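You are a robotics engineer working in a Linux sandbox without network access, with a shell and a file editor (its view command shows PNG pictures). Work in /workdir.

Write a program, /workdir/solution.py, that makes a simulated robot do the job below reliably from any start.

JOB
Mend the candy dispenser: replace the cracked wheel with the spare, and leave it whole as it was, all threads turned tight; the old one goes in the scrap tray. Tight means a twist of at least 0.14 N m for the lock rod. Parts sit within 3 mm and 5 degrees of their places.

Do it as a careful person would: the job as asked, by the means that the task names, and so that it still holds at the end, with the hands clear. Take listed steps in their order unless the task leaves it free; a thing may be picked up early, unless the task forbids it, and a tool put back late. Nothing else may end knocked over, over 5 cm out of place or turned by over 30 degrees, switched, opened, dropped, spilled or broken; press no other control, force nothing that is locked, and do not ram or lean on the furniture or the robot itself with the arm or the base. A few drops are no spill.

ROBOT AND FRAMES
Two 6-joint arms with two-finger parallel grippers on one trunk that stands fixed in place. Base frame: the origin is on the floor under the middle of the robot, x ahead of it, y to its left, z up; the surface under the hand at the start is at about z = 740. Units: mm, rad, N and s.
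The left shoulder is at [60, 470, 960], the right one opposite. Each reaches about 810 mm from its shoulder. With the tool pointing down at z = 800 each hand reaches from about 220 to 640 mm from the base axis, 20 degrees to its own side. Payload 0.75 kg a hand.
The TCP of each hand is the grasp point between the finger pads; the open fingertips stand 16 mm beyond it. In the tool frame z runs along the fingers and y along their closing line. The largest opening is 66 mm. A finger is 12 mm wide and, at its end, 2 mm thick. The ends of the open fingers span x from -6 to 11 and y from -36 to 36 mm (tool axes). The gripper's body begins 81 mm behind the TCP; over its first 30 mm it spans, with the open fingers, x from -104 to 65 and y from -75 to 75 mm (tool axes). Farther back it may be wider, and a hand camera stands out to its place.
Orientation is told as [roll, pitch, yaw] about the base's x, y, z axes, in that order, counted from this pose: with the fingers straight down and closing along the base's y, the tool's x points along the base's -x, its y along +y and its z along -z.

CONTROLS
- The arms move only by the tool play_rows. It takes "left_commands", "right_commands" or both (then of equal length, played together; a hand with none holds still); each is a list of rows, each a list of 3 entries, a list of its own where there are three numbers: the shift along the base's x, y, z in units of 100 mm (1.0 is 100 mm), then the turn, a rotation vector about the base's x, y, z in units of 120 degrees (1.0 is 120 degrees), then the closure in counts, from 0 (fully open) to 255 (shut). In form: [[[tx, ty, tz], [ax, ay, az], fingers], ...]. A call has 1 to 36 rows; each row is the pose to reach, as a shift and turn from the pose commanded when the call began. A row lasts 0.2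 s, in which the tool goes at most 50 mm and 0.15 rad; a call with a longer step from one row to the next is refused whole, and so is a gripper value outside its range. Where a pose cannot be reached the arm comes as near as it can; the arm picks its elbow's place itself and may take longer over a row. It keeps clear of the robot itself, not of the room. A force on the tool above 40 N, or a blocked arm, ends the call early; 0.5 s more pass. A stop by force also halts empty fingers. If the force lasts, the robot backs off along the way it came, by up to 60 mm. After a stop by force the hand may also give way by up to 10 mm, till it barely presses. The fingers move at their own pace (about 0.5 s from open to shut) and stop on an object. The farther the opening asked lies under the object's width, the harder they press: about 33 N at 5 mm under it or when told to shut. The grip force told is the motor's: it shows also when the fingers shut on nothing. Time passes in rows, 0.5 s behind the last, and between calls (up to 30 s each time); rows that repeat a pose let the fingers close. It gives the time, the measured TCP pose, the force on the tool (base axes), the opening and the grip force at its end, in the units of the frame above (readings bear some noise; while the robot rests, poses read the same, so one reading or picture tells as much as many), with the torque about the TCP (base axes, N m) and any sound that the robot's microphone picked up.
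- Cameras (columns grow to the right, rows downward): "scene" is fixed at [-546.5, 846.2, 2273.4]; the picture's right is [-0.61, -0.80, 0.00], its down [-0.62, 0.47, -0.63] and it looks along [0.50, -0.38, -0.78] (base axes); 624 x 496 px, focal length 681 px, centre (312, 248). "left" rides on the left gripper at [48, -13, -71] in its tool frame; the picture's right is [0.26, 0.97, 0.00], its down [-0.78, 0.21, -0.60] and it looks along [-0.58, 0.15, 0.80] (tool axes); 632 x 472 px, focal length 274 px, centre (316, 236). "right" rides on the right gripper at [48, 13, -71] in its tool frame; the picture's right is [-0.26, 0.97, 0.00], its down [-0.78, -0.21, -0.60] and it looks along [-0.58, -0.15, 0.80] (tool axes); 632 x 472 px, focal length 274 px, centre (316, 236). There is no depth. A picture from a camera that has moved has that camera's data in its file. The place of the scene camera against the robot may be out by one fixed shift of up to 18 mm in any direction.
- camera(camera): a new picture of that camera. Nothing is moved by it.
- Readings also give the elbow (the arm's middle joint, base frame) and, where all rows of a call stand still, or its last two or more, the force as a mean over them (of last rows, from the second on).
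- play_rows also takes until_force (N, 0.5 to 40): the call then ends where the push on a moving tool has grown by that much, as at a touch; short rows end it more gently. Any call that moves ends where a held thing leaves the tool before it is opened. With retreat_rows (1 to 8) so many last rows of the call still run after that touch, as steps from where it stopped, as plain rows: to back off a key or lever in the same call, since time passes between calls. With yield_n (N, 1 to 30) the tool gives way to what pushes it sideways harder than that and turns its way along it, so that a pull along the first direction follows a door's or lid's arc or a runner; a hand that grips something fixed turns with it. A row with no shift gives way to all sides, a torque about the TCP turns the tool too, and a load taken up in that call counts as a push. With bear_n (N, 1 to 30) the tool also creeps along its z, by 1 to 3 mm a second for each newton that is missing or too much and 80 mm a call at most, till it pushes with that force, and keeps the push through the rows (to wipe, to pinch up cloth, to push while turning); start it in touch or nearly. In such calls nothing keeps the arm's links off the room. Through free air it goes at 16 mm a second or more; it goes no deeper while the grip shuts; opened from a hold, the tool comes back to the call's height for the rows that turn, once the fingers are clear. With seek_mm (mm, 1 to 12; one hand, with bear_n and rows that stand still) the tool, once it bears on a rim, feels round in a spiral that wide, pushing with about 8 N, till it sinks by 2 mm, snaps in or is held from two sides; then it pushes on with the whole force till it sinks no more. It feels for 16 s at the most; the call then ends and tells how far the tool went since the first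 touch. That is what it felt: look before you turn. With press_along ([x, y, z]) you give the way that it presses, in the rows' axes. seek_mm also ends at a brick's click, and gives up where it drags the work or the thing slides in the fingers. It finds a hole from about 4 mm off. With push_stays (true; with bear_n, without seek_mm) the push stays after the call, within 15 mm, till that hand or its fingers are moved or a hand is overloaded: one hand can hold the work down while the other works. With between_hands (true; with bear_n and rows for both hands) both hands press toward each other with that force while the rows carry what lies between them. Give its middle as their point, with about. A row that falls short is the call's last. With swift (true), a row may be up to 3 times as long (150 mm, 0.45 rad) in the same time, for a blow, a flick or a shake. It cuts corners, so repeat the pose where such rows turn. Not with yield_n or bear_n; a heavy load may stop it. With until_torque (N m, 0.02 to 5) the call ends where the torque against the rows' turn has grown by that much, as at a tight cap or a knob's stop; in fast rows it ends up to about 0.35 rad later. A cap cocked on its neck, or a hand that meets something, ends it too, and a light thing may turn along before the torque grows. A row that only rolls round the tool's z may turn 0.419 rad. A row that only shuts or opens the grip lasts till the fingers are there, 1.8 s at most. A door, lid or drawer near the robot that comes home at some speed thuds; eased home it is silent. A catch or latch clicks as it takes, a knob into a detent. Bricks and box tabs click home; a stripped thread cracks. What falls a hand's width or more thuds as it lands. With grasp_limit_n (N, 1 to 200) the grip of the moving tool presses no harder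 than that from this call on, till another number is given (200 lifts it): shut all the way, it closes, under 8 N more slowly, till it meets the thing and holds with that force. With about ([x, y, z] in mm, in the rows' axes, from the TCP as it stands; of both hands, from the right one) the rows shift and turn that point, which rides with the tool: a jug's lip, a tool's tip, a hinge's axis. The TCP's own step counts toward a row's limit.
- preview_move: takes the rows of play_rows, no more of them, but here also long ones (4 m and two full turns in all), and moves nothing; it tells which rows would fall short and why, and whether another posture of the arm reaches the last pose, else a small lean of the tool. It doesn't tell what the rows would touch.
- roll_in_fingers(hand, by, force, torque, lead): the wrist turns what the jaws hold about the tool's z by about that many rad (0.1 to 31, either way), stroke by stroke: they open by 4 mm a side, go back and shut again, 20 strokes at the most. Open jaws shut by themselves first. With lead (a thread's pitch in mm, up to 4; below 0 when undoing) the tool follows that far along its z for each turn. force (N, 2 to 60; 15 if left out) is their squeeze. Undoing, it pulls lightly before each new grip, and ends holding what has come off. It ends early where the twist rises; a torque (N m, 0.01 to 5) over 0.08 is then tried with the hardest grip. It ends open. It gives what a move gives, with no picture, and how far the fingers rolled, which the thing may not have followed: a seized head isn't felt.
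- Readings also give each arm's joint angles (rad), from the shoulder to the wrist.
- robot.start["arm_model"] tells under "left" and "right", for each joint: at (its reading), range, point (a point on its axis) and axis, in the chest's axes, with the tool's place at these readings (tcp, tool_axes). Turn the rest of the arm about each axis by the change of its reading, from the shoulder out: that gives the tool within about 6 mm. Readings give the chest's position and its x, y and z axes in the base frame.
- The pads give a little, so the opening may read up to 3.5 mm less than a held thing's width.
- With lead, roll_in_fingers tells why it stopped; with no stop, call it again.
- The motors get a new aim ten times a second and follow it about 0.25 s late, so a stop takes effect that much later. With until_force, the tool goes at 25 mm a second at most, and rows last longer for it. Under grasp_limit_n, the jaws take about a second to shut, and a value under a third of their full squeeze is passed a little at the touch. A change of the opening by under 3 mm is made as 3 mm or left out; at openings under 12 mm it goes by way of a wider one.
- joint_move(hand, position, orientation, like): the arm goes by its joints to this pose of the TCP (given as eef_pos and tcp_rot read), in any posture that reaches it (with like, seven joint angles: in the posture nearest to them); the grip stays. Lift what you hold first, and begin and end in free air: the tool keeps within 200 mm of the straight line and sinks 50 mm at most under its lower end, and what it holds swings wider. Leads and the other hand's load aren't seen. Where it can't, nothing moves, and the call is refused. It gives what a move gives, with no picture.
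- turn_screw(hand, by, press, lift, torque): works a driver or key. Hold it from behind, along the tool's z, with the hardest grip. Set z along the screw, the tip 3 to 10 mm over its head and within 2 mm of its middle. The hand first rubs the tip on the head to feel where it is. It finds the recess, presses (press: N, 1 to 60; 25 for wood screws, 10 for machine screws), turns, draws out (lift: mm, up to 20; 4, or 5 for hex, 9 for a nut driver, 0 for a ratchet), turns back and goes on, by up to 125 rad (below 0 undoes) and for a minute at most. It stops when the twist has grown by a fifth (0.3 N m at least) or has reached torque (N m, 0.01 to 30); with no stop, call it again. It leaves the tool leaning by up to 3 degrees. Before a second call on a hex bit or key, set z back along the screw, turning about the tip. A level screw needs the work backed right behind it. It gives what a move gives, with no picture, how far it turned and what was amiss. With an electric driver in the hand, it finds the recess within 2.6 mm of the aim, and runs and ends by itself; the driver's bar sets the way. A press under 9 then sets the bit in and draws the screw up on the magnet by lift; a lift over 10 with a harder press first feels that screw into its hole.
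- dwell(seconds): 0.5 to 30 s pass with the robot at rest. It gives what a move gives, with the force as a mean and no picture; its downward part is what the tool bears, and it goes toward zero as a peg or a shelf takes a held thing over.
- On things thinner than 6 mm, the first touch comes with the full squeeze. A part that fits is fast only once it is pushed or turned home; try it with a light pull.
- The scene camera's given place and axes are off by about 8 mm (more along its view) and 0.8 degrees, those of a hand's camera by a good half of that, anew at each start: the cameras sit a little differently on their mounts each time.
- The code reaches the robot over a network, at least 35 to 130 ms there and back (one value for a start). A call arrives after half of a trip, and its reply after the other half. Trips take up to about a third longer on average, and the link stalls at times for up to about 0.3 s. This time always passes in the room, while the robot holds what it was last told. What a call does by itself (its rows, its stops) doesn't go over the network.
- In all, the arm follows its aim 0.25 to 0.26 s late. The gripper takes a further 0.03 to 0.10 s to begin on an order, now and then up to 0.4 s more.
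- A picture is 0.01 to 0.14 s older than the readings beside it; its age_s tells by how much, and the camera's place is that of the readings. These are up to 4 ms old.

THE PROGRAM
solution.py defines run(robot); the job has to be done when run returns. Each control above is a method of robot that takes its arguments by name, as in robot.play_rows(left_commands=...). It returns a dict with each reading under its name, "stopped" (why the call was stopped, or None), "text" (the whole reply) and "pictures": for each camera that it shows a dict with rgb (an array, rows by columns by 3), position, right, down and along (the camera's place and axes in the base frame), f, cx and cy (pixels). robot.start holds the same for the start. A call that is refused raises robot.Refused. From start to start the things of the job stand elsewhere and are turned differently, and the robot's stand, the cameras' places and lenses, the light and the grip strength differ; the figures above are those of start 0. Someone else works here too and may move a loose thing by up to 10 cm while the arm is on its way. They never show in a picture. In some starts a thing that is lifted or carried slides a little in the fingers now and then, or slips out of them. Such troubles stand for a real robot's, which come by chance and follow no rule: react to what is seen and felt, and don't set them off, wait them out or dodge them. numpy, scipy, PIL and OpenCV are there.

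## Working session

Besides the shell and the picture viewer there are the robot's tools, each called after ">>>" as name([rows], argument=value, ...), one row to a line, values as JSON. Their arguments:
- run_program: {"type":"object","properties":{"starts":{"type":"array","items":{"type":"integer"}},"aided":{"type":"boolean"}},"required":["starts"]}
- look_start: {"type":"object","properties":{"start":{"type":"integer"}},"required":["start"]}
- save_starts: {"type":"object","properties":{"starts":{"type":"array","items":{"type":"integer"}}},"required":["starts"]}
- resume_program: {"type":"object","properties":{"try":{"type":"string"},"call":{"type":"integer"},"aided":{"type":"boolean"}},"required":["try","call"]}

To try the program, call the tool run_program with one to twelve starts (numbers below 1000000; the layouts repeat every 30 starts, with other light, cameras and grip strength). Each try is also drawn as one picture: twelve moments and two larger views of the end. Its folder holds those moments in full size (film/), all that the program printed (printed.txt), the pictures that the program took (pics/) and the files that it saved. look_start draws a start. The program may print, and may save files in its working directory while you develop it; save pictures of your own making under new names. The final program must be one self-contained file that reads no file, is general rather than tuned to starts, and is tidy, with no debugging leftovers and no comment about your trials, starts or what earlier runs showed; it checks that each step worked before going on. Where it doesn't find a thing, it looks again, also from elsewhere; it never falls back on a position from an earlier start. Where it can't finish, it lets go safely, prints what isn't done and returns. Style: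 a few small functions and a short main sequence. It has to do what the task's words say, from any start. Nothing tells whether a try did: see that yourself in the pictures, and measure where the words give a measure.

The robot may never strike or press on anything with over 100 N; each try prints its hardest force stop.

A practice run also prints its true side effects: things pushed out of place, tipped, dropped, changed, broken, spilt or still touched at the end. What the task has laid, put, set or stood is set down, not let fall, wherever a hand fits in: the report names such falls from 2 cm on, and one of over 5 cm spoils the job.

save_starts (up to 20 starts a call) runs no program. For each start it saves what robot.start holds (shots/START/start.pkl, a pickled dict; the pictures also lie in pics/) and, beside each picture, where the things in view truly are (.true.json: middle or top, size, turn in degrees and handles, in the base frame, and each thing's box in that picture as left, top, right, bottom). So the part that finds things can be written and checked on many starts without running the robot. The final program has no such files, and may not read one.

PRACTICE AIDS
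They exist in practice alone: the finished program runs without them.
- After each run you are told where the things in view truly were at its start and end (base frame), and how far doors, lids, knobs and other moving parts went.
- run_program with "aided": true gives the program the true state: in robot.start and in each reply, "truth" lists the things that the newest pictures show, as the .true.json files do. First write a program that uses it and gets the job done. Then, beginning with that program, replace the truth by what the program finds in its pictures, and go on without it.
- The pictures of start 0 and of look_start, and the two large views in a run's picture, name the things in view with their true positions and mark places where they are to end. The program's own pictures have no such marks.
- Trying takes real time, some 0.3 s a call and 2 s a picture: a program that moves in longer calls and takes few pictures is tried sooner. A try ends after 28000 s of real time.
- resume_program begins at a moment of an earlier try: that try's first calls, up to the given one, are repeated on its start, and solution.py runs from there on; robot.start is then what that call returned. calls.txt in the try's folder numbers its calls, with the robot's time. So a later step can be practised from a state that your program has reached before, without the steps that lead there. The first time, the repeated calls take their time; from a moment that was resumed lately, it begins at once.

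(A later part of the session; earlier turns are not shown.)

```bash
cd /workdir; cat src/c_*.py src/d_*.py
```

```text
# ---------------------------------------------------------------- the parts' shapes

def wheel_shape(tint):
    pockets = [ring(9.1, height, -tint, 30, side, middle)
               for middle in around(25.5, 0, 120, 240) for height, side in ((7, NEAR), (0, FAR))]
    return Shape(np.r_[ring(39, 0, tint, 72, NEAR), ring(39, 7, tint, 72, FAR)],
                 (ring(12, 22, PLAIN, 40), ring(3.45, 22, -BRIGHT, 20), *pockets),
                 ((12, 7, 22),), period=2 * pi / 3, twins=(0, pi / 3), contrast=.25)


def disc_shape(tint):
    block = [(-14.6, -39.7), (14.6, -39.7), (14.6, -29.9), (-14.6, -29.9)]
    holes = [ring(12.2, 3, -tint, 30, middle=middle) for middle in around(28, 34.4, 145.6)]
    return Shape(ring(46, 3, tint, 96),
                 (ring(12, 18, PLAIN, 40), polygon(block, 7.6, BLUE, 8, FAR),
                  polygon(block, 3, BLUE, 8, NEAR), *holes),
                 ((12, 3, 18),), 2 * pi, contrast=.4)


OCTAGON = around(16.7, *range(0, 360, 45))
OBLONG = [(-70, -60), (70, -60), (70, 60), (-70, 60)]

KNOB = Shape(np.r_[polygon(OCTAGON, 0, -RED, 6, NEAR), polygon(OCTAGON, 15, -RED, 6, FAR)],
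             period=pi / 4)
LID = Shape(np.r_[ring(55, 6, RED, 96, NEAR), ring(55, 8.2, RED, 96, FAR)],
            (ring(19, 28, PLAIN, 40, NEAR), ring(19, 14, PLAIN, 40, NEAR)))
GLASS_RIM = np.r_[ring(63.2, 41.4, GLASS, 96, NEAR, rounding=52), ring(51.7, 84, GLASS, 96, FAR)]
GLASS_INSIDE = ring(60.2, 41.4, GLASS, 96, NEAR, rounding=52), ring(47.8, 84, -GLASS, 96, NEAR)
GLOBE = Shape(np.r_[GLASS_RIM, ring(48.3, 0, -GLASS, 96)],
              (*GLASS_INSIDE, ring(51.3, 0, -GLASS, 48, FAR)), contrast=.15, share=FAIRLY_SEEN)
SEATED_GLOBE = Shape(GLASS_RIM, GLASS_INSIDE)
BASE = Shape(ring(52.7, 101.3, RED, 96), (ring(57.7, 103.4, PLAIN, 36), ring(41, 92, -RED, 72)))
TRAY = Shape(np.r_[polygon(OBLONG, 0, YELLOW, 16, NEAR), polygon(OBLONG, 26, YELLOW, 16, FAR)],
             period=pi, twins=(0, pi / 2), gap=22, contrast=.75)


# ---------------------------------------------------------------- moving

OPEN = 66.0
FULL_RANGE = (-3, -1.6, 0, -3, -1.8, -3.03), (3, 1.41, 2.9, 3, 2.18, 3.03)
HANDY_RANGE = (-3, -1.6, .3, -1.6, .25, -2.85), (3, 1.36, 2.6, 1.6, 2.15, 2.85)
LIKELY_ERROR = np.r_[np.radians([.01, .8, 1, 3, 3, 4]), 5]
STIFFNESS = 108e3, 220e3        # N mm for each rad, of the shoulder and the elbow
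HAND = np.array([np.multiply(corner, (*signs, 1)) for signs in product((-1, 1), repeat=2)
                 for corner in ((15, 50, 0), (35, 70, -55), (35, 70, -160))])


class Arm:
    """One arm, steered by its joints so that their friction and reading errors can be made up for.

    The joints are swing, shoulder, elbow, forearm roll, wrist bend and twist about the tool's z.
    """

    def __init__(self, robot, name):
        self.robot, self.name = robot, name
        model = robot.start["arm_model"][name]
        knots = np.array([model["point"][joint] for joint in (1, 3, 5)] + [model["tcp"]])
        self.shoulder = knots[0] + robot.start["chest position"]
        self.upper, self.fore, self.hand = norm(np.diff(knots, axis=0), axis=1)
        self.error = np.zeros(7)            # of the six joint readings, and of the height
        self.lessons = []                   # the latest sightings, from which these are reckoned
        self.trim = np.zeros((2, 6))        # what experience adds to the friction model
        self.read(robot.start)
        self.aim, self.closure, self.held = self.joints, 0, None
        self.adrift = True                  # whether the aim is only a guess, as after a stop
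        self.mount = self.camera_mount(Picture(robot.start["pictures"][name]))

    def camera_mount(self, picture):
        """Where the camera really sits on the hand, from how it shows the fingers."""
        _, tool = fit_from(picture, Shape(finger_edges(self.width)), self.tool,
                           np.repeat([4, .005], 3), np.zeros(6), (35, 25, 16, 10, 6, 3, 2, 2))
        return inv(tool) @ picture.camera

    def forward(self, joints):
        swing, shoulder, elbow, roll, bend, twist = np.moveaxis(joints, -1, 0)
        return (pose(self.shoulder) @ spin(swing) @ pitch(shoulder) @ up(self.upper) @ pitch(elbow)
                @ up(self.fore) @ spin(roll) @ pitch(bend) @ spin(twist) @ up(self.hand))

    def inverse(self, tool):
        x, y, z = np.moveaxis(tool[..., :3, 3] - self.hand * tool[..., :3, 2] - self.shoulder, -1, 0)
        swing = np.arctan2(y, x)
        elbow = np.arccos(np.clip((x * x + y * y + z * z - self.upper ** 2 - self.fore ** 2)
                                  / (2 * self.upper * self.fore), -1, 1))
        shoulder = np.arctan2(np.hypot(x, y), z) - np.arctan2(
            self.fore * np.sin(elbow), self.upper + self.fore * np.cos(elbow))
        wrist = pitch(-shoulder - elbow) @ spin(-swing) @ tool
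        return np.stack([swing, shoulder, elbow, np.arctan2(wrist[..., 1, 2], wrist[..., 0, 2]),
                         np.arccos(np.clip(wrist[..., 2, 2], -1, 1)),
                         np.arctan2(wrist[..., 2, 1], -wrist[..., 2, 0])], -1)

    def true_pose(self, joints, error=None):
        error = self.error if error is None else error
        return up(error[6]) @ self.forward(joints + error[:6])

    def joints_for(self, tool):
        return self.inverse(up(-self.error[6]) @ tool) - self.error[:6]

    def reaches(self, tool):
        joints = self.joints_for(tool)
        return (joints == joints.clip(*HANDY_RANGE)).all(-1)

    def clears_trunk(self, tool):
        """Whether the robot lets the hand come this near to the front of its own plate."""
        as_read = self.forward(self.joints_for(tool))
        return np.hypot(moved(as_read, HAND)[..., 0].min(-1) - 53, as_read[..., 2, 3] - 760) > 120

    def drawn_in(self, tool):
        """A pose, shifted level toward the shoulder as far as the arm falls short of it."""
        wrist = tool[..., :3, 3] - self.hand * tool[..., :3, 2] - self.shoulder - (0, 0, self.error[6])
        reach = np.sqrt((self.upper + self.fore - 6) ** 2 - wrist[..., 2:] ** 2)
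        return pose(wrist * (1, 1, 0) * np.minimum(reach / norm(wrist[..., :2], axis=-1)[..., None] - 1, 0)) @ tool

    def distance(self, where):
        return apart(where, pose(self.shoulder))

    def facing(self, position):
        """A level pose at a position, with its x away from the shoulder."""
        x, y, _ = position - self.shoulder
        return pose(position) @ spin(np.arctan2(y, x))

    @property
    def tool(self):
        return self.true_pose(self.joints)

    @property
    def emptied(self):
        return self.held and self.width < max(self.held.width - 4, .8)

    def read(self, reply):
        turn = Rotation.from_euler("xyz", reply[self.name + "_tcp_rot"]).as_rotvec()
        self.joints = self.inverse(pose(reply[self.name + "_eef_pos"], turn) @ DOWN)
        self.width = reply[self.name + "_width"]
        self.torque = reply[self.name + "_wrist_torque"][2]

    def learn(self, name, from_tool, height):
        """Refine the reading errors: things seen stand level, at their heights, and mostly stay put."""
        self.lessons = self.lessons[-11:] + [(name, self.joints, from_tool, height)]
        names, joints, from_tools, heights = map(np.array, zip(*sorted(self.lessons, key=itemgetter(0))))
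        things = self.true_pose(joints) @ from_tools
        same = (names[1:] == names[:-1]) & (apart(things[1:], things[:-1]) < 45)
        noise = .5 + (norm(from_tools[:, :3, 3:], axis=1) / 220) ** 2

        def misfit(error):
            things = self.true_pose(joints, error) @ from_tools
            stance = np.c_[things[:, 2, :2] * 150, things[:, 2, 3] - heights] / noise
            drift = np.diff(things[:, :2, 3], axis=0) / (1 + noise[1:] + noise[:-1])
            return np.r_[error / LIKELY_ERROR, stance.ravel(), drift[same].ravel()]
        self.error = least_squares(misfit, self.error + 1e-3, loss="soft_l1", x_scale=LIKELY_ERROR, ftol=1e-4).x

    def slack(self, joints):
        """The aims between which friction holds each joint still at these angles."""
        far = norm(self.forward(joints)[:2, 3] - self.shoulder[:2]) - 400
        return joints + self.trim + 1e-3 * np.array([[-2.3, -38 - .09 * far, -13.5, -2.5, -4, -4.5],
                                                     [2.3, -2 - .025 * far, 2, 2.5, 4, 4.5]])

    def send(self, aims, **options):
        """Play rows of joint aims; tell why they were stopped, if they were."""
        for first in range(0, len(aims), 36):
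            start, targets = self.forward(self.aim), self.forward(np.array(aims[first:first + 36]))
            turns = np.array([turn_of(target @ inv(start)) for target in targets])
            turns *= norm(turns, axis=1).max() > .009
            rows = [[((target - start)[:3, 3] / 100).tolist(), (turn / radians(120)).tolist(),
                     self.closure] for target, turn in zip(targets, turns)]
            reply = self.robot.play_rows(**{self.name + "_commands": rows}, **options)
            self.read(reply)
            self.aim = self.inverse(pose(targets[-1, :3, 3], turn_of(pose(turn=turns[-1]) @ start)))
            if reply["stopped"] or "out of reach" in reply["text"]:
                self.aim, self.adrift = self.slack(self.joints).mean(0), True
                return reply["stopped"] or f"the {self.name} hand does not get there"
        return None

    def follow(self, path, touching=False):
        """Go along tool poses, leading each joint by its friction in the way it has to move."""
        aims, passed, way = [self.aim], self.joints, np.zeros(6)
        for joints in self.joints_for(self.drawn_in(np.array(path))).clip(*FULL_RANGE):
            moving = np.abs(joints - passed) > np.array([.5, 1.5, 1, 1, 1.5, 1]) * 1e-3
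            way = np.where(moving, np.sign(joints - passed), way)
            aim = np.clip(aims[-1] + way * moving * pi, *self.slack(joints))
            if np.abs(aim - aims[-1] - joints + passed).max() > .012:
                aims += self.rows_between(aims[-1], aim - joints + passed)
            aims += self.rows_between(aims[-1], aim)
            passed = np.where(moving, joints, passed)
        free = (np.abs(joints - self.joints) > .005) & (not touching and not self.adrift)
        stopped = self.send(aims[1:] + [aim, aim])
        if stopped or self.emptied:
            raise Trouble(stopped or f"the {self.held.name} has slipped out")
        self.trim += np.array([way < 0, way > 0]) * free * .5 * np.clip(joints - self.joints, -.006, .006)
        self.trim = np.clip(self.trim, -.012, .012)

    def rows_between(self, first, last):
        start, end = self.forward(first), self.forward(last)
        count = int(max(norm((end - start)[:3, 3]) / 46, norm(turn_of(end @ inv(start))) / .14)) + 1
        return list(np.linspace(first, last, count + 1)[1:])

    def move(self, goal, stride=15, touching=False):
        self.follow(straight(self.tool, goal, stride), touching)

    def swing(self, start, goal):
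        """The way to a far pose that turns the joints evenly and changes height evenly."""
        first, last = self.joints_for(self.drawn_in(np.array([start, goal])))
        change = np.abs(last - first)
        parts = easing(max(np.hypot(change[0] * 500, change[2] * 220) / 35, change[5] / .13))
        path = self.true_pose(first + np.outer(parts, last - first))
        path[:, 2, 3] = start[2, 3] + parts * (goal - start)[2, 3]
        return path

    def jump(self, goal):
        """Let the robot find its own way to a pose in free air; its aim is then known exactly."""
        aim = self.slack(self.joints_for(self.drawn_in(goal))).mean(0)
        target = self.forward(aim)
        angles = Rotation.from_rotvec(turn_of(target @ DOWN)).as_euler("xyz")
        with suppress(self.robot.Refused):
            self.read(self.robot.joint_move(hand=self.name, position=target[:3, 3].tolist(),
                                            orientation=angles.tolist(), like=np.insert(aim, 2, 0).tolist()))
            self.aim, self.adrift = aim, False

    def relax(self, bearing=0, rows=0):
        """Aim so that the arm pushes no way at all, or only straight down with so many N."""
        spans = np.sin(np.cumsum(self.joints[1:3])) * (self.upper, self.fore)
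        aim = self.slack(self.joints).mean(0)
        aim[1:3] += bearing * np.array([spans.sum(), spans[1]]) / STIFFNESS
        self.send(self.rows_between(self.aim, aim) + [aim] * rows)

    def jaws(self, width):
        """Open to a width, or grip with 0."""
        self.closure = round(255 * (1 - width / OPEN))
        self.relax(rows=3)

    def twist(self, angle, stride=.4, sink=0, **options):
        """Turn about the tool's z, clockwise from above if the angle is positive, and sink along it."""
        parts = np.r_[np.linspace(0, 1, int(abs(angle) / stride) + 2)[1:], 1]
        path = self.forward(self.aim) @ up(parts * sink) @ spin(parts * angle)
        return self.send(self.inverse(path), **options)

    def picture(self):
        picture = Picture(self.robot.camera(camera=self.name)["pictures"][self.name], self)
        for hull in finger_hulls(self.width):
            picture.hide(moved(inv(self.mount), hull))
        return picture


def easing(rows):
    """The parts of a way done after each row, slowing down at the end."""
    count = max(int(np.ceil(rows)), 1)
    return np.r_[1:count, count - .4, count - .12, count] / count


def straight(start, goal, stride):
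    """The straight way between two poses, so many mm to a row."""
    shift, turn = (goal - start)[:3, 3], turn_of(goal @ inv(start))
    turn *= norm(turn) > .012
    return [pose(start[:3, 3] + part * shift, turn_of(pose(turn=part * turn) @ start))
            for part in easing(max(norm(shift) / stride, norm(turn) / .09))]
```

```bash
cd /workdir; cat src/e_*.py src/f_*.py
```

```text
# ---------------------------------------------------------------- the things on the table

PADS = pose((3, 0, 11))         # the middle of the fingertips' pads in the tool frame
SLIPS = PADS @ np.array([pose((0, 0, slide), (.04 * x, .04 * y, 0)) for slide, x, y in
                         product(range(0, 15, 3), range(-7, 8), range(-19, 20))]) @ inv(PADS)


@dataclass(eq=False)
class Part:
    name: str
    shapes: tuple               # how it looks on the table and, if otherwise, in the dispenser
    radius: float
    top: float                  # its height when it stands on the table
    seat: float = 0             # the height of its foot in the dispenser
    narrows: tuple = ()         # how far above its seat it may catch on its way there
    hold: tuple = (0, 0, 0)     # where the pads take it
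    width: float = 0            # the opening that the fingers read there
    hang: float = 0             # how far the rod hangs under it when it is lifted
    floor: float = 0            # how high its foot stands now
    sighting: tuple = None      # the arm that saw it last, its joints, and the pose from its tool
    first_seen: tuple = None    # the same from before it was taken out

    @property
    def shape(self):
        return self.shapes[-self.seated]

    @property
    def pose(self):
        return pose_of(self.sighting)

    @property
    def upright(self):
        """Its pose if it stands level at the height where it belongs."""
        return self.over(self.pose @ up(self.shape.middle))

    def over(self, where):
        return pose((*where[:2, 3], TABLE + self.floor)) @ spin(yaw_of(self.pose) if self.sighting else 0)

    @property
    def seated(self):
        return bool(self.floor == self.seat > 0)

    @property
    def hover(self):
        """From its grip, back to where the fingers are clear above it."""
        return up(self.hold[2] - self.top - 25)

    def grips(self, leans):
        turns = spin(np.radians(np.arange(0, 360, 22.5)))[:, None]     # a hub has sixteen flats
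        return (turns @ pose(self.hold) @ pitch(-np.array(leans)) @ DOWN @ inv(PADS)).reshape(-1, 4, 4)

    def note(self, arm, where):
        self.sighting = arm, arm.joints, inv(arm.tool) @ where

    def take_as_level(self, arm):
        """Reckon that it hangs straight from a hand's fingers, however it may have slid in them."""
        pivot = up(self.hold[2])
        self.note(arm, level(arm.tool @ self.sighting[2] @ pivot) @ inv(pivot))


def pose_of(sighting):
    arm, joints, from_tool = sighting
    return arm.true_pose(joints) @ from_tool


def look_for(picture, part, near, span):
    """Search a picture for a thing that stands level; a full view also teaches the arm its errors."""
    shape, arm = part.shape, picture.arm
    for guess in candidates(picture, shape, near, span) if span else [near]:
        turns = list(best_turn(picture, shape, guess) @ spin(shape.twins)) + [guess] * bool(shape.period)
        leeway = (shape.gap, 1.5, .005) if arm.held else (shape.gap, 4, .03)
        share, found = best_fit(picture, shape, turns, *leeway)
        seen = inv(picture.camera) @ found
        needed = DIMLY_SEEN if apart(found, near) < 10 else shape.share
        if share > needed and picture.contrast(seen, shape.outline, shape.gap) > shape.contrast:
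            part.note(arm, found)
            if not arm.held and picture.shows(picture.project(moved(seen, shape.outline["at"]))).mean() > .8:
                arm.learn(part.name, part.sighting[2] @ up(shape.middle), TABLE + part.floor + shape.middle)
            return True
    return False


def look_at_held(arm):
    """Measure how a part sits in the fingers; gives the picture with that part masked."""
    picture, part = arm.picture(), arm.held
    expected, slipped = arm.tool @ part.sighting[2], arm.tool @ SLIPS @ part.sighting[2]
    share, found = fit(picture, part.shape, expected, 3, 3, .05)
    if share < WELL_SEEN:
        likely = slipped[picture.contrast(inv(picture.camera) @ slipped, part.shape.edges, 1.5).argmax()]
        share, found = max((share, found), fit(picture, part.shape, likely, 3, 3, .05), key=itemgetter(0))
    part.note(arm, found if share > FAIRLY_SEEN else expected)
    if part.shapes[0] is not GLOBE:
        picture.hide(moved(inv(picture.camera) @ part.pose, part.shape.outline["at"]))
    return picture


# ---------------------------------------------------------------- the bench

CELL, HIGH = 10, 1070
CELLS = np.stack(np.meshgrid(np.arange(0, 900, CELL), np.arange(-900, 900, CELL), TABLE,
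                             indexing="ij"), -1)[:, :, 0]
LOOKOUTS = [(420, 440), (420, 200), (330, 0), (230, 160), (320, 320), (230, 470)]
UNDERSIDE = np.array([(x, y, -81) for x in (-104, -50, 10, 65) for y in (-75, -25, 25, 75)]
                     + [(x, y, z) for x, z in ((65, -56), (85, -76), (3, 17)) for y in (-30, 0, 30)])


def on_cells(values, points):
    """What a map of the table holds under each of some points."""
    cells = np.moveaxis((points - CELLS[0, 0])[..., :2] / CELL, -1, 0)
    return ndimage.map_coordinates(values, cells, order=0, mode="nearest")


def lookouts(arm, inward=0):
    """The poses from which a hand overlooks its half of the table; it rests at the last."""
    side = np.sign(arm.shoulder[1])
    return [pose((x + inward / 4, (y - inward) * side, HIGH)) @ DOWN for x, y in LOOKOUTS]


def underside(arm):
    """Points in the tool frame on the lower side of a hand and of what it holds."""
    part = arm.held
    if not part:
        return UNDERSIDE
    foot = np.r_[ring(part.radius, 0, PLAIN, 12)["at"], [(0, 0, -part.hang)]]
    return np.r_[UNDERSIDE, moved(part.sighting[2], foot)]


class Bench:
    """The two arms, the things between them and the room that these leave."""

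    def __init__(self, robot):
        self.arms = [Arm(robot, "left"), Arm(robot, "right")]
        wheel = dict(radius=39, top=22, seat=70, narrows=(54, 23), hold=(0, 0, 15), width=21.3)
        self.lid = Part("lid", [LID], radius=55, top=100, seat=172, narrows=(6,),
                        hold=(0, 0, 23), width=36.7, hang=54, floor=172)
        self.globe = Part("globe", [GLOBE, SEATED_GLOBE], radius=63, top=84, seat=94, narrows=(10,),
                          hold=(0, 50.3, 78.5), width=3.2, floor=94)
        self.disc = Part("brush disc", [disc_shape(GREY), disc_shape(BRIGHT)], radius=46, top=18,
                         seat=94, narrows=(30,), hold=(0, 0, 11), width=21.3, floor=94)
        self.cracked = Part("cracked wheel", [wheel_shape(BROWN), wheel_shape(BRIGHT)], **wheel, floor=70)
        self.spare = Part("spare wheel", [wheel_shape(WHITE)], **wheel)
        self.base = Part("dispenser", [BASE], radius=75, top=124)
        self.tray = Part("scrap tray", [TRAY], radius=90, top=26)
        self.parts = [self.lid, self.globe, self.disc, self.cracked, self.spare, self.base, self.tray]
        self.others = np.zeros(CELLS.shape[:2])     # how high other things may stand on each cell
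        self.busy = None                            # the arm that is away from its rest
        self.worker = None                          # the arm that works on the dispenser
        self.surveys = 0
        self.mishaps = 0                            # in this step; each makes the next choices freer
        for arm in self.arms:
            arm.jump(lookouts(arm)[-1])

    def nearest_arm(self, part, away_from):
        """The arm that is handiest for a thing; in doubt, the one farther from another thing."""
        return min(self.arms, key=lambda arm: arm.distance(part.pose) - .3 * arm.distance(away_from.pose))

    @property
    def marker(self):
        """The plainest part that the dispenser shows from above."""
        return next((part for part in (self.lid, self.disc) if part.seated), self.base)

    def standing(self):
        """Each thing that is known to stand somewhere, with each cell's distance from its side."""
        for part in self.parts:
            where = self.base if part.seated else part
            if where.sighting and all(part is not arm.held for arm in self.arms):
                yield part, norm((CELLS - where.pose[:3, 3])[..., :2], axis=-1) - part.radius

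    def survey(self, sought):
        """Look the table over from above: find things, and map what stands in the way."""
        pictures, found = [], set()
        for arm in self.arms[::-1]:
            for lookout in lookouts(arm, self.surveys % 3 * 40):
                pictures.append(self.view(arm, lookout))
                found |= {part for part in sought if self.look(pictures[-1], part, lookout, 400)}
        self.surveys += 1
        self.others = np.full(CELLS.shape[:2], 275.0)
        for picture in pictures:
            table = bare_table(picture, CELLS[22:60, 55:150])
            for height in range(0, 275, 25):
                seen = sample(table, picture.project(moved(inv(picture.camera) @ up(height), CELLS)))
                self.others[(seen > .5) & (self.others > height)] = height
        self.others = ndimage.median_filter(self.others, 3)
        for _, distance in self.standing():
            self.others[distance < 28] = 0
        self.others[CELLS[..., 0] < 160] = 100      # the robot's own plate
        return found

    def heights(self, without=None):
        heights = self.others
        for part, distance in self.standing():
            if part is not without:
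                top = part.floor + part.top - part.hang * part.seated
                heights = np.maximum(heights, top * (distance < 0))
        return heights

    def overlap(self, tools, points, without=None):
        """How deep, in all, points that ride on the tool dip into what stands on the table."""
        at = moved(tools, points)
        top = on_cells(ndimage.maximum_filter(self.heights(without), 3), at)
        return (np.clip(TABLE + top + 12 - at[..., 2], 0, 30) * (top > 0)).sum(-1)

    def effort(self, arm, tools, part):
        """How awkward it is for an arm to hold a part at each of these tool poses."""
        effort = np.full(tools.shape[:-2], np.inf)
        within = arm.reaches(tools) & arm.clears_trunk(tools)
        _, _, elbow, roll, _, twist = arm.joints_for(tools[within]).T
        lean = 1 + tools[within][:, 2, 2]
        effort[within] = (twist ** 2 + 4 * roll ** 2 + 25 * np.abs(elbow - elbow.clip(.8, 2.1))
                          + 20 * lean + self.overlap(tools[within], UNDERSIDE, part) / 2)
        whim = np.random.default_rng(self.mishaps).random(effort.shape)
        return effort + whim * min(self.mishaps ** 2 / 2, 8)

    def rest(self):
        if self.busy:
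            self.travel(self.busy, lookouts(self.busy)[-1])
        self.busy = None

    def travel(self, arm, goal):
        """Take a hand to a pose in free air: up, across as low as is safe, and down."""
        if self.busy is not arm:
            self.rest()
        self.busy, start, points = arm, arm.tool, underside(arm)
        if norm((goal - start)[:3] * (100, 100, 100, 1)) < 8:
            return
        for height in np.r_[max(start[2, 3], goal[2, 3]):HIGH:10, HIGH]:
            first, last = (up(height - end[2, 3]) @ end for end in (start, goal))
            across = arm.swing(first, last)
            if arm.clears_trunk(across).all() and not self.overlap(across, points).any():
                break
        arm.follow(straight(start, first, 20) * bool(height > start[2, 3] + 1) + list(across)
                   + straight(last, goal, 20) * bool(height > goal[2, 3] + 1))
        if arm.adrift:
            arm.jump(goal)

    def view(self, arm, tool):
        """A picture from a pose of the empty hand, with its fingers out of the way."""
        self.travel(arm, tool)
        if arm.closure:
            arm.jaws(OPEN)
            arm.jump(tool)
        return arm.picture()

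    def look(self, picture, part, near=None, span=130):
        """Find a thing in a picture; a part in the dispenser is sought where that stands."""
        if not part.seated and part is not self.base:
            return look_for(picture, part, part.upright if near is None else part.over(near), span)
        marker = self.marker
        if not look_for(picture, marker, marker.over(self.base.upright if near is None else near), span):
            return False
        self.base.note(picture.arm, marker.upright @ up(-marker.floor))
        if part in (marker, self.base):
            return True
        guesses = [best_turn(picture, part.shape, part.over(self.base.upright))]
        if part.sighting:
            guesses.append(part.over(self.base.upright))
        share, found = best_fit(picture, part.shape, guesses, .7, 1, .005, (5, 3, 2, 2))
        if share < WELL_SEEN:
            askew = best_fit(picture, part.shape, guesses, 3, 4, .05)
            share, found = askew if askew[0] > max(share + .1, FAIRLY_SEEN) else (share, found)
        part.note(picture.arm, found)
        return share > DIMLY_SEEN or not span

    def view_of(self, arm, part):
        """The pose from which a hand's camera has a good view of a thing."""
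        x, y, _ = (self.base if part.seated else part).pose[:3, 3]
        over = arm.facing((x, y, TABLE + min(part.floor + part.top / 2 + 120, 290)))
        views = up(np.arange(0, 101, 10)) @ over @ pose((-25, 0, 0)) @ DOWN
        return views[self.overlap(views, UNDERSIDE).argmin()]

    def locate(self, arm, part):
        """Bring an empty hand over a thing and find it, if need be by looking everywhere."""
        for _ in range(3):
            if self.look(self.view(arm, self.view_of(arm, part)), part):
                if apart(arm.tool, arm.drawn_in(self.view_of(arm, part))) < 30:
                    return
            elif not (self.look(self.view(arm, arm.tool @ pose((0, 20, -25))), part)
                      or self.survey([part])):
                break
        raise Trouble(f"the {part.name} is not to be seen")

    def glance(self, arm, part):
        """Look past a held part, from high up on one side, at whether a thing has been moved."""
        sighting, over = part.sighting, arm.facing((*part.pose[:2, 3], TABLE + 300))
        aside = .72 * (370 - part.shape.middle)
        views = arm.drawn_in(over @ pose([(-25, aside, 0), (-25, -aside, 0)]) @ DOWN)
        costs = apart(views, arm.tool) + 100 * self.overlap(views, underside(arm))
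        for view in views[costs.argsort()]:
            self.travel(arm, view)
            if self.look(look_at_held(arm), part) or self.overlap(views, underside(arm)).any():
                break
        if apart(part.pose, over) > 20:
            raise Trouble(f"the {part.name} is no longer where it was")
        part.sighting = sighting

    def free_spots(self, part):
        """Places on the table with room for a part; they cost if cramped, far, or behind other things."""
        room = ndimage.distance_transform_edt(self.heights(part) == 0) * CELL - part.radius
        spots = CELLS[::2, ::2][room[::2, ::2] > 20]
        on_way = on_cells(room, np.linspace(part.upright[:3, 3], spots, 30))
        way = apart(pose(spots), part.pose) * (1 + 4 * (on_way < 0).mean(0))
        return pose(spots), np.maximum(70 - on_way[-1], 0) / 10 + way / 100
```

```bash
cd /workdir; cat src/g_*.py; cat dev/mk.sh; ls dev
```

```text
# ---------------------------------------------------------------- handling the parts

LEANS = (0, .3, .6)
ASKEW = .2                      # the tilt of a held part that the hand still makes up for
TRAY_FLOOR = 4


def plan(bench, arm, part, places, costs=0):
    """The grip and the place that take an arm least effort, or None if it reaches none."""
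    cramped = part.seated or places[0, 2, 3] > TABLE + 20
    grips = part.grips(LEANS[:2] if part is bench.lid else LEANS[:1] if cramped else LEANS)
    taking = bench.effort(arm, part.pose @ grips, part)
    handy = np.argsort(taking)[:24]
    total = bench.effort(arm, places[:, None] @ grips[handy], part) + taking[handy] + np.c_[costs]
    place, grip = np.unravel_index(total.argmin(), total.shape)
    return (grips[handy[grip]], places[place]) if np.isfinite(total.min()) else None


def table_places(part, spots, costs):
    """The best of some spots for a part, each with several turns, and their costs."""
    if not len(spots):
        raise Trouble(f"there is no room for the {part.name}")
    best = np.argsort(costs)[:150]
    turns = spin(yaw_of(part.pose) + np.radians(np.arange(-120, 121, 30)))
    return (spots[best, None] @ turns).reshape(-1, 4, 4), np.repeat(costs[best], len(turns))


def parking_places(bench, arm, part):
    """Where an arm may leave a part, out of the way of the other arm and of the parts that follow."""
    other, = set(bench.arms) - {arm}
    spots, costs = bench.free_spots(part)
    far_enough = 105 * sum(each.seated for each in bench.parts)
    faults = np.array([arm.distance(spots) - 480, 800 - other.distance(spots),
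                       far_enough - apart(spots, bench.base.pose)])
    return table_places(part, spots, costs + faults.clip(0).sum(0) / 20)


def handover_places(bench, arm, part, taker):
    """Where an arm may leave a part so that its taker gets it with more ease than now."""
    spots, costs = bench.free_spots(part)
    limit = 720 if part.seated else np.clip(taker.distance(part.pose) - 30, 450, 720)
    useful = (arm.distance(spots) < 720) & (taker.distance(spots) < limit)
    farther = np.array([taker.facing(spot[:3, 3]) @ pose((30, 0, 0)) for spot in spots[useful]])
    grips = part.grips(LEANS[:1] if taker is bench.worker else LEANS)
    effort = bench.effort(taker, farther.reshape(-1, 1, 4, 4) @ grips, part).min(1)
    return table_places(part, spots[useful], costs[useful] + effort)


def pick(bench, arm, part, grip):
    """Grip a part after a last close look."""
    if not bench.look(bench.view(arm, part.pose @ grip @ part.hover), part, span=0):
        raise Trouble(f"the {part.name} is no longer where it was")
    if part.seated and not part.first_seen:
        part.first_seen = part.sighting
    arm.jaws(part.width + 20)
    descend(arm, part.pose @ grip, 1.5)
    where = part.pose
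    arm.jaws(0)
    if abs(arm.width - part.width) > 2.5:
        release(arm, part)
        raise Trouble(f"the fingers missed the {part.name}")
    part.note(arm, where)
    arm.held = part
    if part is bench.lid:
        lift_lid(arm, part)
    part.floor = 0


def lift_lid(arm, lid):
    """Lift the lid by stages: it may be held by the rod, or slip and leave only that in the fingers."""
    start = arm.tool
    for height in (16, 37, 58, 79):
        arm.move(up(height) @ start, stride=8, touching=True)
        if (arm.tool - start)[2, 3] < 8:
            arm.move(start, touching=True)
            release(arm, lid)
            raise Trouble("the rod still holds the lid")


def descend(arm, goal, within):
    """Come down to a pose, anew from a little above while the soft joints miss it."""
    if (arm.tool - goal)[2, 3] > 50:
        arm.move(goal @ up(-35), stride=20)
    for leniency in (1, 1, 1.2, 1.4, 1.7, 2, 2.5, np.inf):
        arm.move(goal, stride=8)
        if norm((arm.tool - goal)[:3, 3] * (1, 1, .4)) < within * leniency:
            return
        arm.move(goal @ up(-15))


def shortfall(arm, goal):
    """Take the hand straight down, and tell how far above the goal something stops it."""
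    arm.move(goal, stride=6, touching=True)
    return (arm.tool - goal)[2, 3]


def touch_down(arm, place):
    """Lower the held part to a place, and on till something is felt to bear it."""
    goal = place @ inv(arm.held.sighting[2])
    if not any(shortfall(arm, up(-depth) @ goal) > 2.5 for depth in (4, 7, 10, 13)):
        raise Trouble(f"nothing bears the {arm.held.name}")


def release(arm, part):
    part.note(arm, arm.tool @ part.sighting[2] if arm.held else part.pose)
    arm.held = None
    arm.jaws(part.width + 20)
    arm.move(arm.tool @ part.hover)


def set_down(bench, arm, place, anyhow=False):
    """Stand the held part on a place; if it hangs much askew, on the lower side of its rim."""
    part, surface = arm.held, place[2, 3]
    bench.travel(arm, up(60) @ place @ inv(part.sighting[2]))
    look_at_held(arm)
    if tilt_of(part.pose) > ASKEW:
        place = up(surface + part.radius * np.sin(tilt_of(part.pose)) - part.pose[2, 3]) @ part.pose
    if shortfall(arm, up(10) @ place @ inv(part.sighting[2])) > 8 and not anyhow:
        bench.others[norm(CELLS - place[:3, 3], axis=-1) < part.radius] = 25
        raise Trouble(f"something is in the way of the {part.name}")
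    touch_down(arm, place)
    part.floor = round(surface - TABLE)
    release(arm, part)


def set_aside(bench, part, arm=None, taker=None):
    arm = arm or bench.worker
    bench.locate(arm, part)
    places = handover_places(bench, arm, part, taker) if taker else parking_places(bench, arm, part)
    way = plan(bench, arm, part, *places)
    if not way:
        raise Trouble(f"the {part.name} is out of reach")
    pick(bench, arm, part, way[0])
    set_down(bench, arm, way[1])


def fetch(bench, arm, part, places):
    """Take up a part so that it can go to one of some places; it is first brought nearer if need be."""
    if not plan(bench, arm, part, places):
        grips = part.pose @ part.grips(LEANS)
        giver = min(bench.arms, key=lambda giver: bench.effort(giver, grips, part).min())
        set_aside(bench, part, giver, taker=arm)
    bench.locate(arm, part)
    way = plan(bench, arm, part, places)
    if not way:
        raise Trouble(f"the {part.name} is out of reach")
    pick(bench, arm, part, way[0])
    return way[1]


def scrap(bench, part):
    tray = bench.tray
    arm = bench.nearest_arm(tray, bench.base)
    if part.seated and arm is not bench.worker:
        set_aside(bench, part, taker=arm)
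    bench.locate(arm, tray)
    turns = spin(np.radians(np.arange(0, 360, 15)))
    place = fetch(bench, arm, part, tray.upright @ up(TRAY_FLOOR) @ turns)
    set_down(bench, arm, pose(tray.upright[:3, 3]) @ up(TRAY_FLOOR) @ spin(yaw_of(place)))
    bench.locate(arm, tray)
    bench.locate(arm, part)
    if apart(part.pose, tray.pose) > 30:
        raise Trouble(f"the {part.name} does not lie in the {tray.name}")


def seat_of(bench, part):
    """Where a part belongs in the dispenser, turned as little as may be from how it lies."""
    turn = yaw_of(pose_of(part.first_seen)) - yaw_of(part.pose)
    period = part.shape.period or 2 * pi
    return (pose(bench.base.upright[:3, 3]) @ up(part.seat)
            @ spin(yaw_of(part.pose) + (turn + period / 2) % period - period / 2))


def line_up(bench, arm, place):
    """Bring the held part over the dispenser, and see where the two are from each other."""
    part, marker = arm.held, bench.marker
    if part is bench.lid:
        bench.glance(arm, bench.base)
    over = pose(bench.base.upright[:3, 3]) @ up(part.seat + part.narrows[0] + 18) @ spin(yaw_of(place))
    aside = pose((0, 30 * np.sign(arm.mount[1, 3]) * bool(part.shape.period), 0))
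    bench.travel(arm, over @ inv(part.sighting[2]) @ aside)
    picture = look_at_held(arm)
    if tilt_of(part.pose) > ASKEW:
        raise Trouble(f"the {part.name} hangs askew")
    if part is not bench.lid:
        share, found = fit(picture, marker.shape, marker.over(bench.base.upright), 3, 1.5, .005)
        if share < .55:
            raise Trouble("the dispenser is no longer where it was")
        bench.base.note(arm, marker.over(found @ up(marker.shape.middle)) @ up(-marker.floor))


def enter(arm, seat, height):
    """Feel that the held part gets past a height above its seat, trying a little to each side if not."""
    part = arm.held
    depth = min(height, 9)
    for shift in [(0, 0), *around(1.2, 0, 180, 90, 270), *around(2.4, 30, 210, 90, 270, 150, 330)]:
        mouth = pose((*shift, height)) @ seat
        arm.move(up(18) @ mouth @ inv(part.sighting[2]))
        look_at_held(arm)
        goal = mouth @ inv(part.sighting[2])
        descend(arm, up(4) @ goal, 1)
        if shortfall(arm, up(-depth) @ goal) < depth / 2:
            return
    raise Trouble(f"the {part.name} does not go in")


def put_back(bench, part):
    arm = bench.worker
    bench.locate(arm, part if part.seated else bench.base)
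    if part.seated and sits_home(bench, part):
        return
    on_post = part.seated and part.shape.period
    turns = spin(np.arange(0, 6.2, part.shape.period or 2 * pi)[:1 if on_post else None])
    place = fetch(bench, arm, part, seat_of(bench, part) @ turns)
    if not on_post:
        line_up(bench, arm, place)
        for height in part.narrows:
            enter(arm, seat_of(bench, part), height)
    part.floor = part.seat
    if part.shape.period:
        shortfall(arm, up(5) @ seat_of(bench, part) @ inv(part.sighting[2]))
        look_at_held(arm)
    touch_down(arm, seat_of(bench, part))
    release(arm, part)
    bench.locate(arm, part)
    if not sits_home(bench, part):
        raise Trouble(f"the {part.name} does not sit right")


def sits_home(bench, part):
    """Whether a part lies down on its seat, turned as it was; the lid's rod must rest on the post."""
    off = inv(seat_of(bench, part)) @ part.pose
    return (abs(off[2, 3]) < 2.2 and tilt_of(off) < radians(2)
            and (not part.shape.period or abs(yaw_of(off)) < radians(2.5))
            and (part is not bench.lid or 4 < knob_rise(bench)[0] < 8))


def recover(bench, trouble):
    """After a mishap, get the hand empty and clear, and find out where its part has got to."""
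    arm = bench.busy or bench.arms[0]
    part = arm.held
    if not part:
        arm.jaws(min(arm.width + 20, OPEN))
        with suppress(Trouble):
            arm.move(arm.tool @ up(-40))
        return
    part.floor = 0
    if "left the tool" in str(trouble) or arm.emptied:
        release(arm, part)
    else:
        with suppress(Trouble):
            arm.move(up(20) @ arm.tool)
        part.take_as_level(arm)
        places, costs = table_places(part, *bench.free_spots(part))
        costs += bench.effort(arm, places @ inv(part.sighting[2]), part)
        set_down(bench, arm, places[costs.argmin()], anyhow=True)
    if apart(part.pose, bench.base.pose) < 15:
        part.floor = part.seat
        if not bench.look(bench.view(arm, bench.view_of(arm, part)), part):
            part.floor = 0


def persist(bench, step, *parts):
    """Do a step, anew after each mishap; gives the last mishap if it never works out."""
    trouble = None
    for mishaps in range(10):
        bench.mishaps = mishaps
        try:
            if trouble:
                recover(bench, trouble)
            return step(bench, *parts)
        except (Trouble, bench.arms[0].robot.Refused) as mishap:
            trouble = mishap
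    return trouble


# ---------------------------------------------------------------- the lock rod

STROKE = 1.5 * pi               # what the wrist turns the knob by in one grip
LEAD = 1 / (2 * pi)             # how far the rod sinks for each rad
KNOB_WIDTH = 30.5
FREE_RISE = 5.8                 # how far the knob stands above the lid when the rod is undone
TIGHT = .42                     # N m, with the wrist's own friction; the dispenser turns along at .7
BEARING = 10                    # N; keeps the dispenser from rocking while the rod is screwed in


def knob_rise(bench):
    """Look at the knob from close by: how far it stands above the lid, and its pose."""
    arm = bench.worker
    bench.locate(arm, bench.lid)
    picture = bench.view(arm, arm.facing(bench.lid.upright[:3, 3]) @ up(85) @ DOWN)
    bench.look(picture, bench.lid, span=0)
    top = bench.lid.pose @ up(27.45)
    guesses = [top @ up(rise) @ spin(turn) for rise in (.5, 3, 6) for turn in (0, pi / 8)]
    share, knob = best_fit(picture, KNOB, guesses, 1.5, 3, .02)
    if share < WELL_SEEN:
        raise Trouble("the knob is not to be seen")
    rise = (knob - top)[2, 3]
    return rise * (rise > .9), knob


def reach_for(arm, knob, rise):
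    """Set the open fingers beside two flats of the knob, clear of the lid; gives the hand's height."""
    flats = (yaw_of(knob) - yaw_of(arm.tool)) % (pi / 4) - pi / 8
    goal = pose(knob[:3, 3]) @ up(23.5 - rise) @ spin(yaw_of(arm.tool) + pi + flats) @ DOWN
    descend(arm, up(rise / 2) @ goal, 1.3)
    free_knob(arm)
    return goal[2, 3]


def grip_knob(arm, height, angle):
    """Wind the wrist back by whole flats, to make room for a turn, and grip the knob."""
    arm.twist(round((-angle / 2 - arm.joints[5]) / (pi / 4)) * pi / 4)
    if not -2 < arm.tool[2, 3] - height < 5 or tilt_of(arm.tool @ DOWN) > .015:
        goal = pose((*arm.tool[:2, 3], height)) @ spin(yaw_of(arm.tool) + pi) @ DOWN
        arm.move(up(15) @ goal)
        descend(arm, goal, 1.3)
    arm.jaws(0)
    if abs(arm.width - KNOB_WIDTH) > 3:
        raise Trouble("the fingers missed the knob")
    arm.relax(BEARING * (angle > 0))


def free_knob(arm):
    arm.relax()
    arm.jaws(KNOB_WIDTH + 18)


def undoing_stroke(arm, height, rise):
    """Turn the knob back: gently while it is tight, and only after a trial near the thread's end."""
    grip_knob(arm, height, -STROKE)
    trial = .07 if rise else .6
    arm.twist(-trial, stride=.04)
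    if rise > FREE_RISE - 1.5 and arm.torque < -.3:
        arm.twist(trial)
    else:
        arm.twist(trial - STROKE, sink=-STROKE * LEAD)
    free_knob(arm)


def running_stroke(arm, height):
    """Turn the knob on briskly; tells whether it ran freely."""
    grip_knob(arm, height, STROKE)
    stopped = arm.twist(STROKE, sink=STROKE * LEAD, until_torque=.3)
    free_knob(arm)
    return not stopped


def feeling_stroke(arm, height):
    """Turn the knob on by steps, small ones where it goes hard; tells whether it got tight."""
    grip_knob(arm, height, STROKE)
    step, hard_steps = .03, 0
    for _ in range(60):
        step = min(1.4 * step, .16) if arm.torque < .17 else .04
        arm.twist(step, sink=step * LEAD)
        hard_steps = hard_steps + 1 if arm.torque > .21 else 0
        tight = arm.torque >= TIGHT or hard_steps >= 8
        if tight or arm.joints[5] > STROKE / 2:
            break
    free_knob(arm)
    return tight


def take_off_lid(bench):
    """Undo the rod till it stands loose in the lid, and set the two aside."""
    arm = bench.worker
    if bench.lid.seated:
        rise, knob = knob_rise(bench)
        height = reach_for(arm, knob, rise)
        for done in range(max(round((FREE_RISE - rise) / (STROKE * LEAD)), 1)):
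            undoing_stroke(arm, height, rise + done * STROKE * LEAD)
        arm.move(up(35) @ arm.tool)
    set_aside(bench, bench.lid)


def tighten_rod(bench):
    """Screw the rod in till two grips find it tight; if it does not take, the lid is put on anew."""
    arm = bench.worker
    if not bench.lid.seated:
        put_back(bench, bench.lid)
    rise, knob = knob_rise(bench)
    height = reach_for(arm, knob, rise)
    for _ in range(min(int((rise - .6) / (STROKE * LEAD)), 7)):
        if not running_stroke(arm, height):
            break
    tight = any(feeling_stroke(arm, height) and feeling_stroke(arm, height) for _ in range(5))
    arm.move(up(35) @ arm.tool)
    rise, _ = knob_rise(bench)
    if rise > FREE_RISE - 1.2:
        take_off_lid(bench)
    if rise or not tight:
        raise Trouble("the rod does not get tight")


# ---------------------------------------------------------------- the job

def find_things(bench):
    sought = [part for part in (bench.lid, bench.spare, bench.tray) if not part.sighting]
    for part in set(sought) - bench.survey(sought):
        raise Trouble(f"the {part.name} is not to be seen")
    bench.worker = bench.nearest_arm(bench.base, bench.tray)


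def put_in_spare(bench):
    bench.spare.first_seen = bench.cracked.first_seen
    put_back(bench, bench.spare)


def clear_hands(bench):
    if bench.busy and bench.busy.closure == 255:
        raise Trouble("a hand is still shut")
    bench.rest()


def run(robot):
    bench = Bench(robot)
    steps = [("find the things", find_things),
             ("take off the lid", take_off_lid),
             ("take off the globe", set_aside, bench.globe),
             ("take out the brush disc", set_aside, bench.disc),
             ("scrap the cracked wheel", scrap, bench.cracked),
             ("put in the spare wheel", put_in_spare),
             ("put back the brush disc", put_back, bench.disc),
             ("put back the globe", put_back, bench.globe),
             ("put back the lid", put_back, bench.lid),
             ("tighten the lock rod", tighten_rod)]
    for done, (_, *step) in enumerate(steps):
        trouble = persist(bench, *step)
        if trouble:
            print(f"Stopped, as {trouble}. Not done:", ", ".join(name for name, *_ in steps[done:]))
            break
    persist(bench, clear_hands)
#!/bin/bash
cd /workdir; cat src/[a-z]_*.py > solution.py; [ "$1" = final ] || cat dev/wrap.py >> solution.py; python3 -m py_compile solution.py && wc -l solution.py
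__pycache__
absent.py
arm.py
cal.pkl
creep.py
dry.py
dry2.py
e1.py
e2.py
e3.py
e4.py
ed.py
eng.py
ex.py
exp_drift.py
exp_knob.py
exp_tilt.py
fing.pkl
fing.py
gl.py
held.py
kin.py
kn.py
lg.sh
lib0.py
lib1.py
m.png
m2.png
m_left.png
m_right.png
miss.py
mk.sh
mont.py
off.py
sc0.png
sc12.png
sc18.png
sc24.png
sc6.png
show.py
sol.py
src_044
st.py
stand.py
stand2.py
stats.py
sum.sh
t.py
t1.py
t10.py
t11.py
t12.py
t13.py
t14.py
t15.py
t16.py
t17.py
t18.py
t19.py
t2.py
t20.py
t21.py
t22.py
t23.py
t24.py
t25.py
t26.py
t3.py
t4.py
t5.py
t6.py
t7.py
t8.py
t9.py
tab.py
tilts.py
tt.sh
v0.py
wrap.py
zoom.py
```

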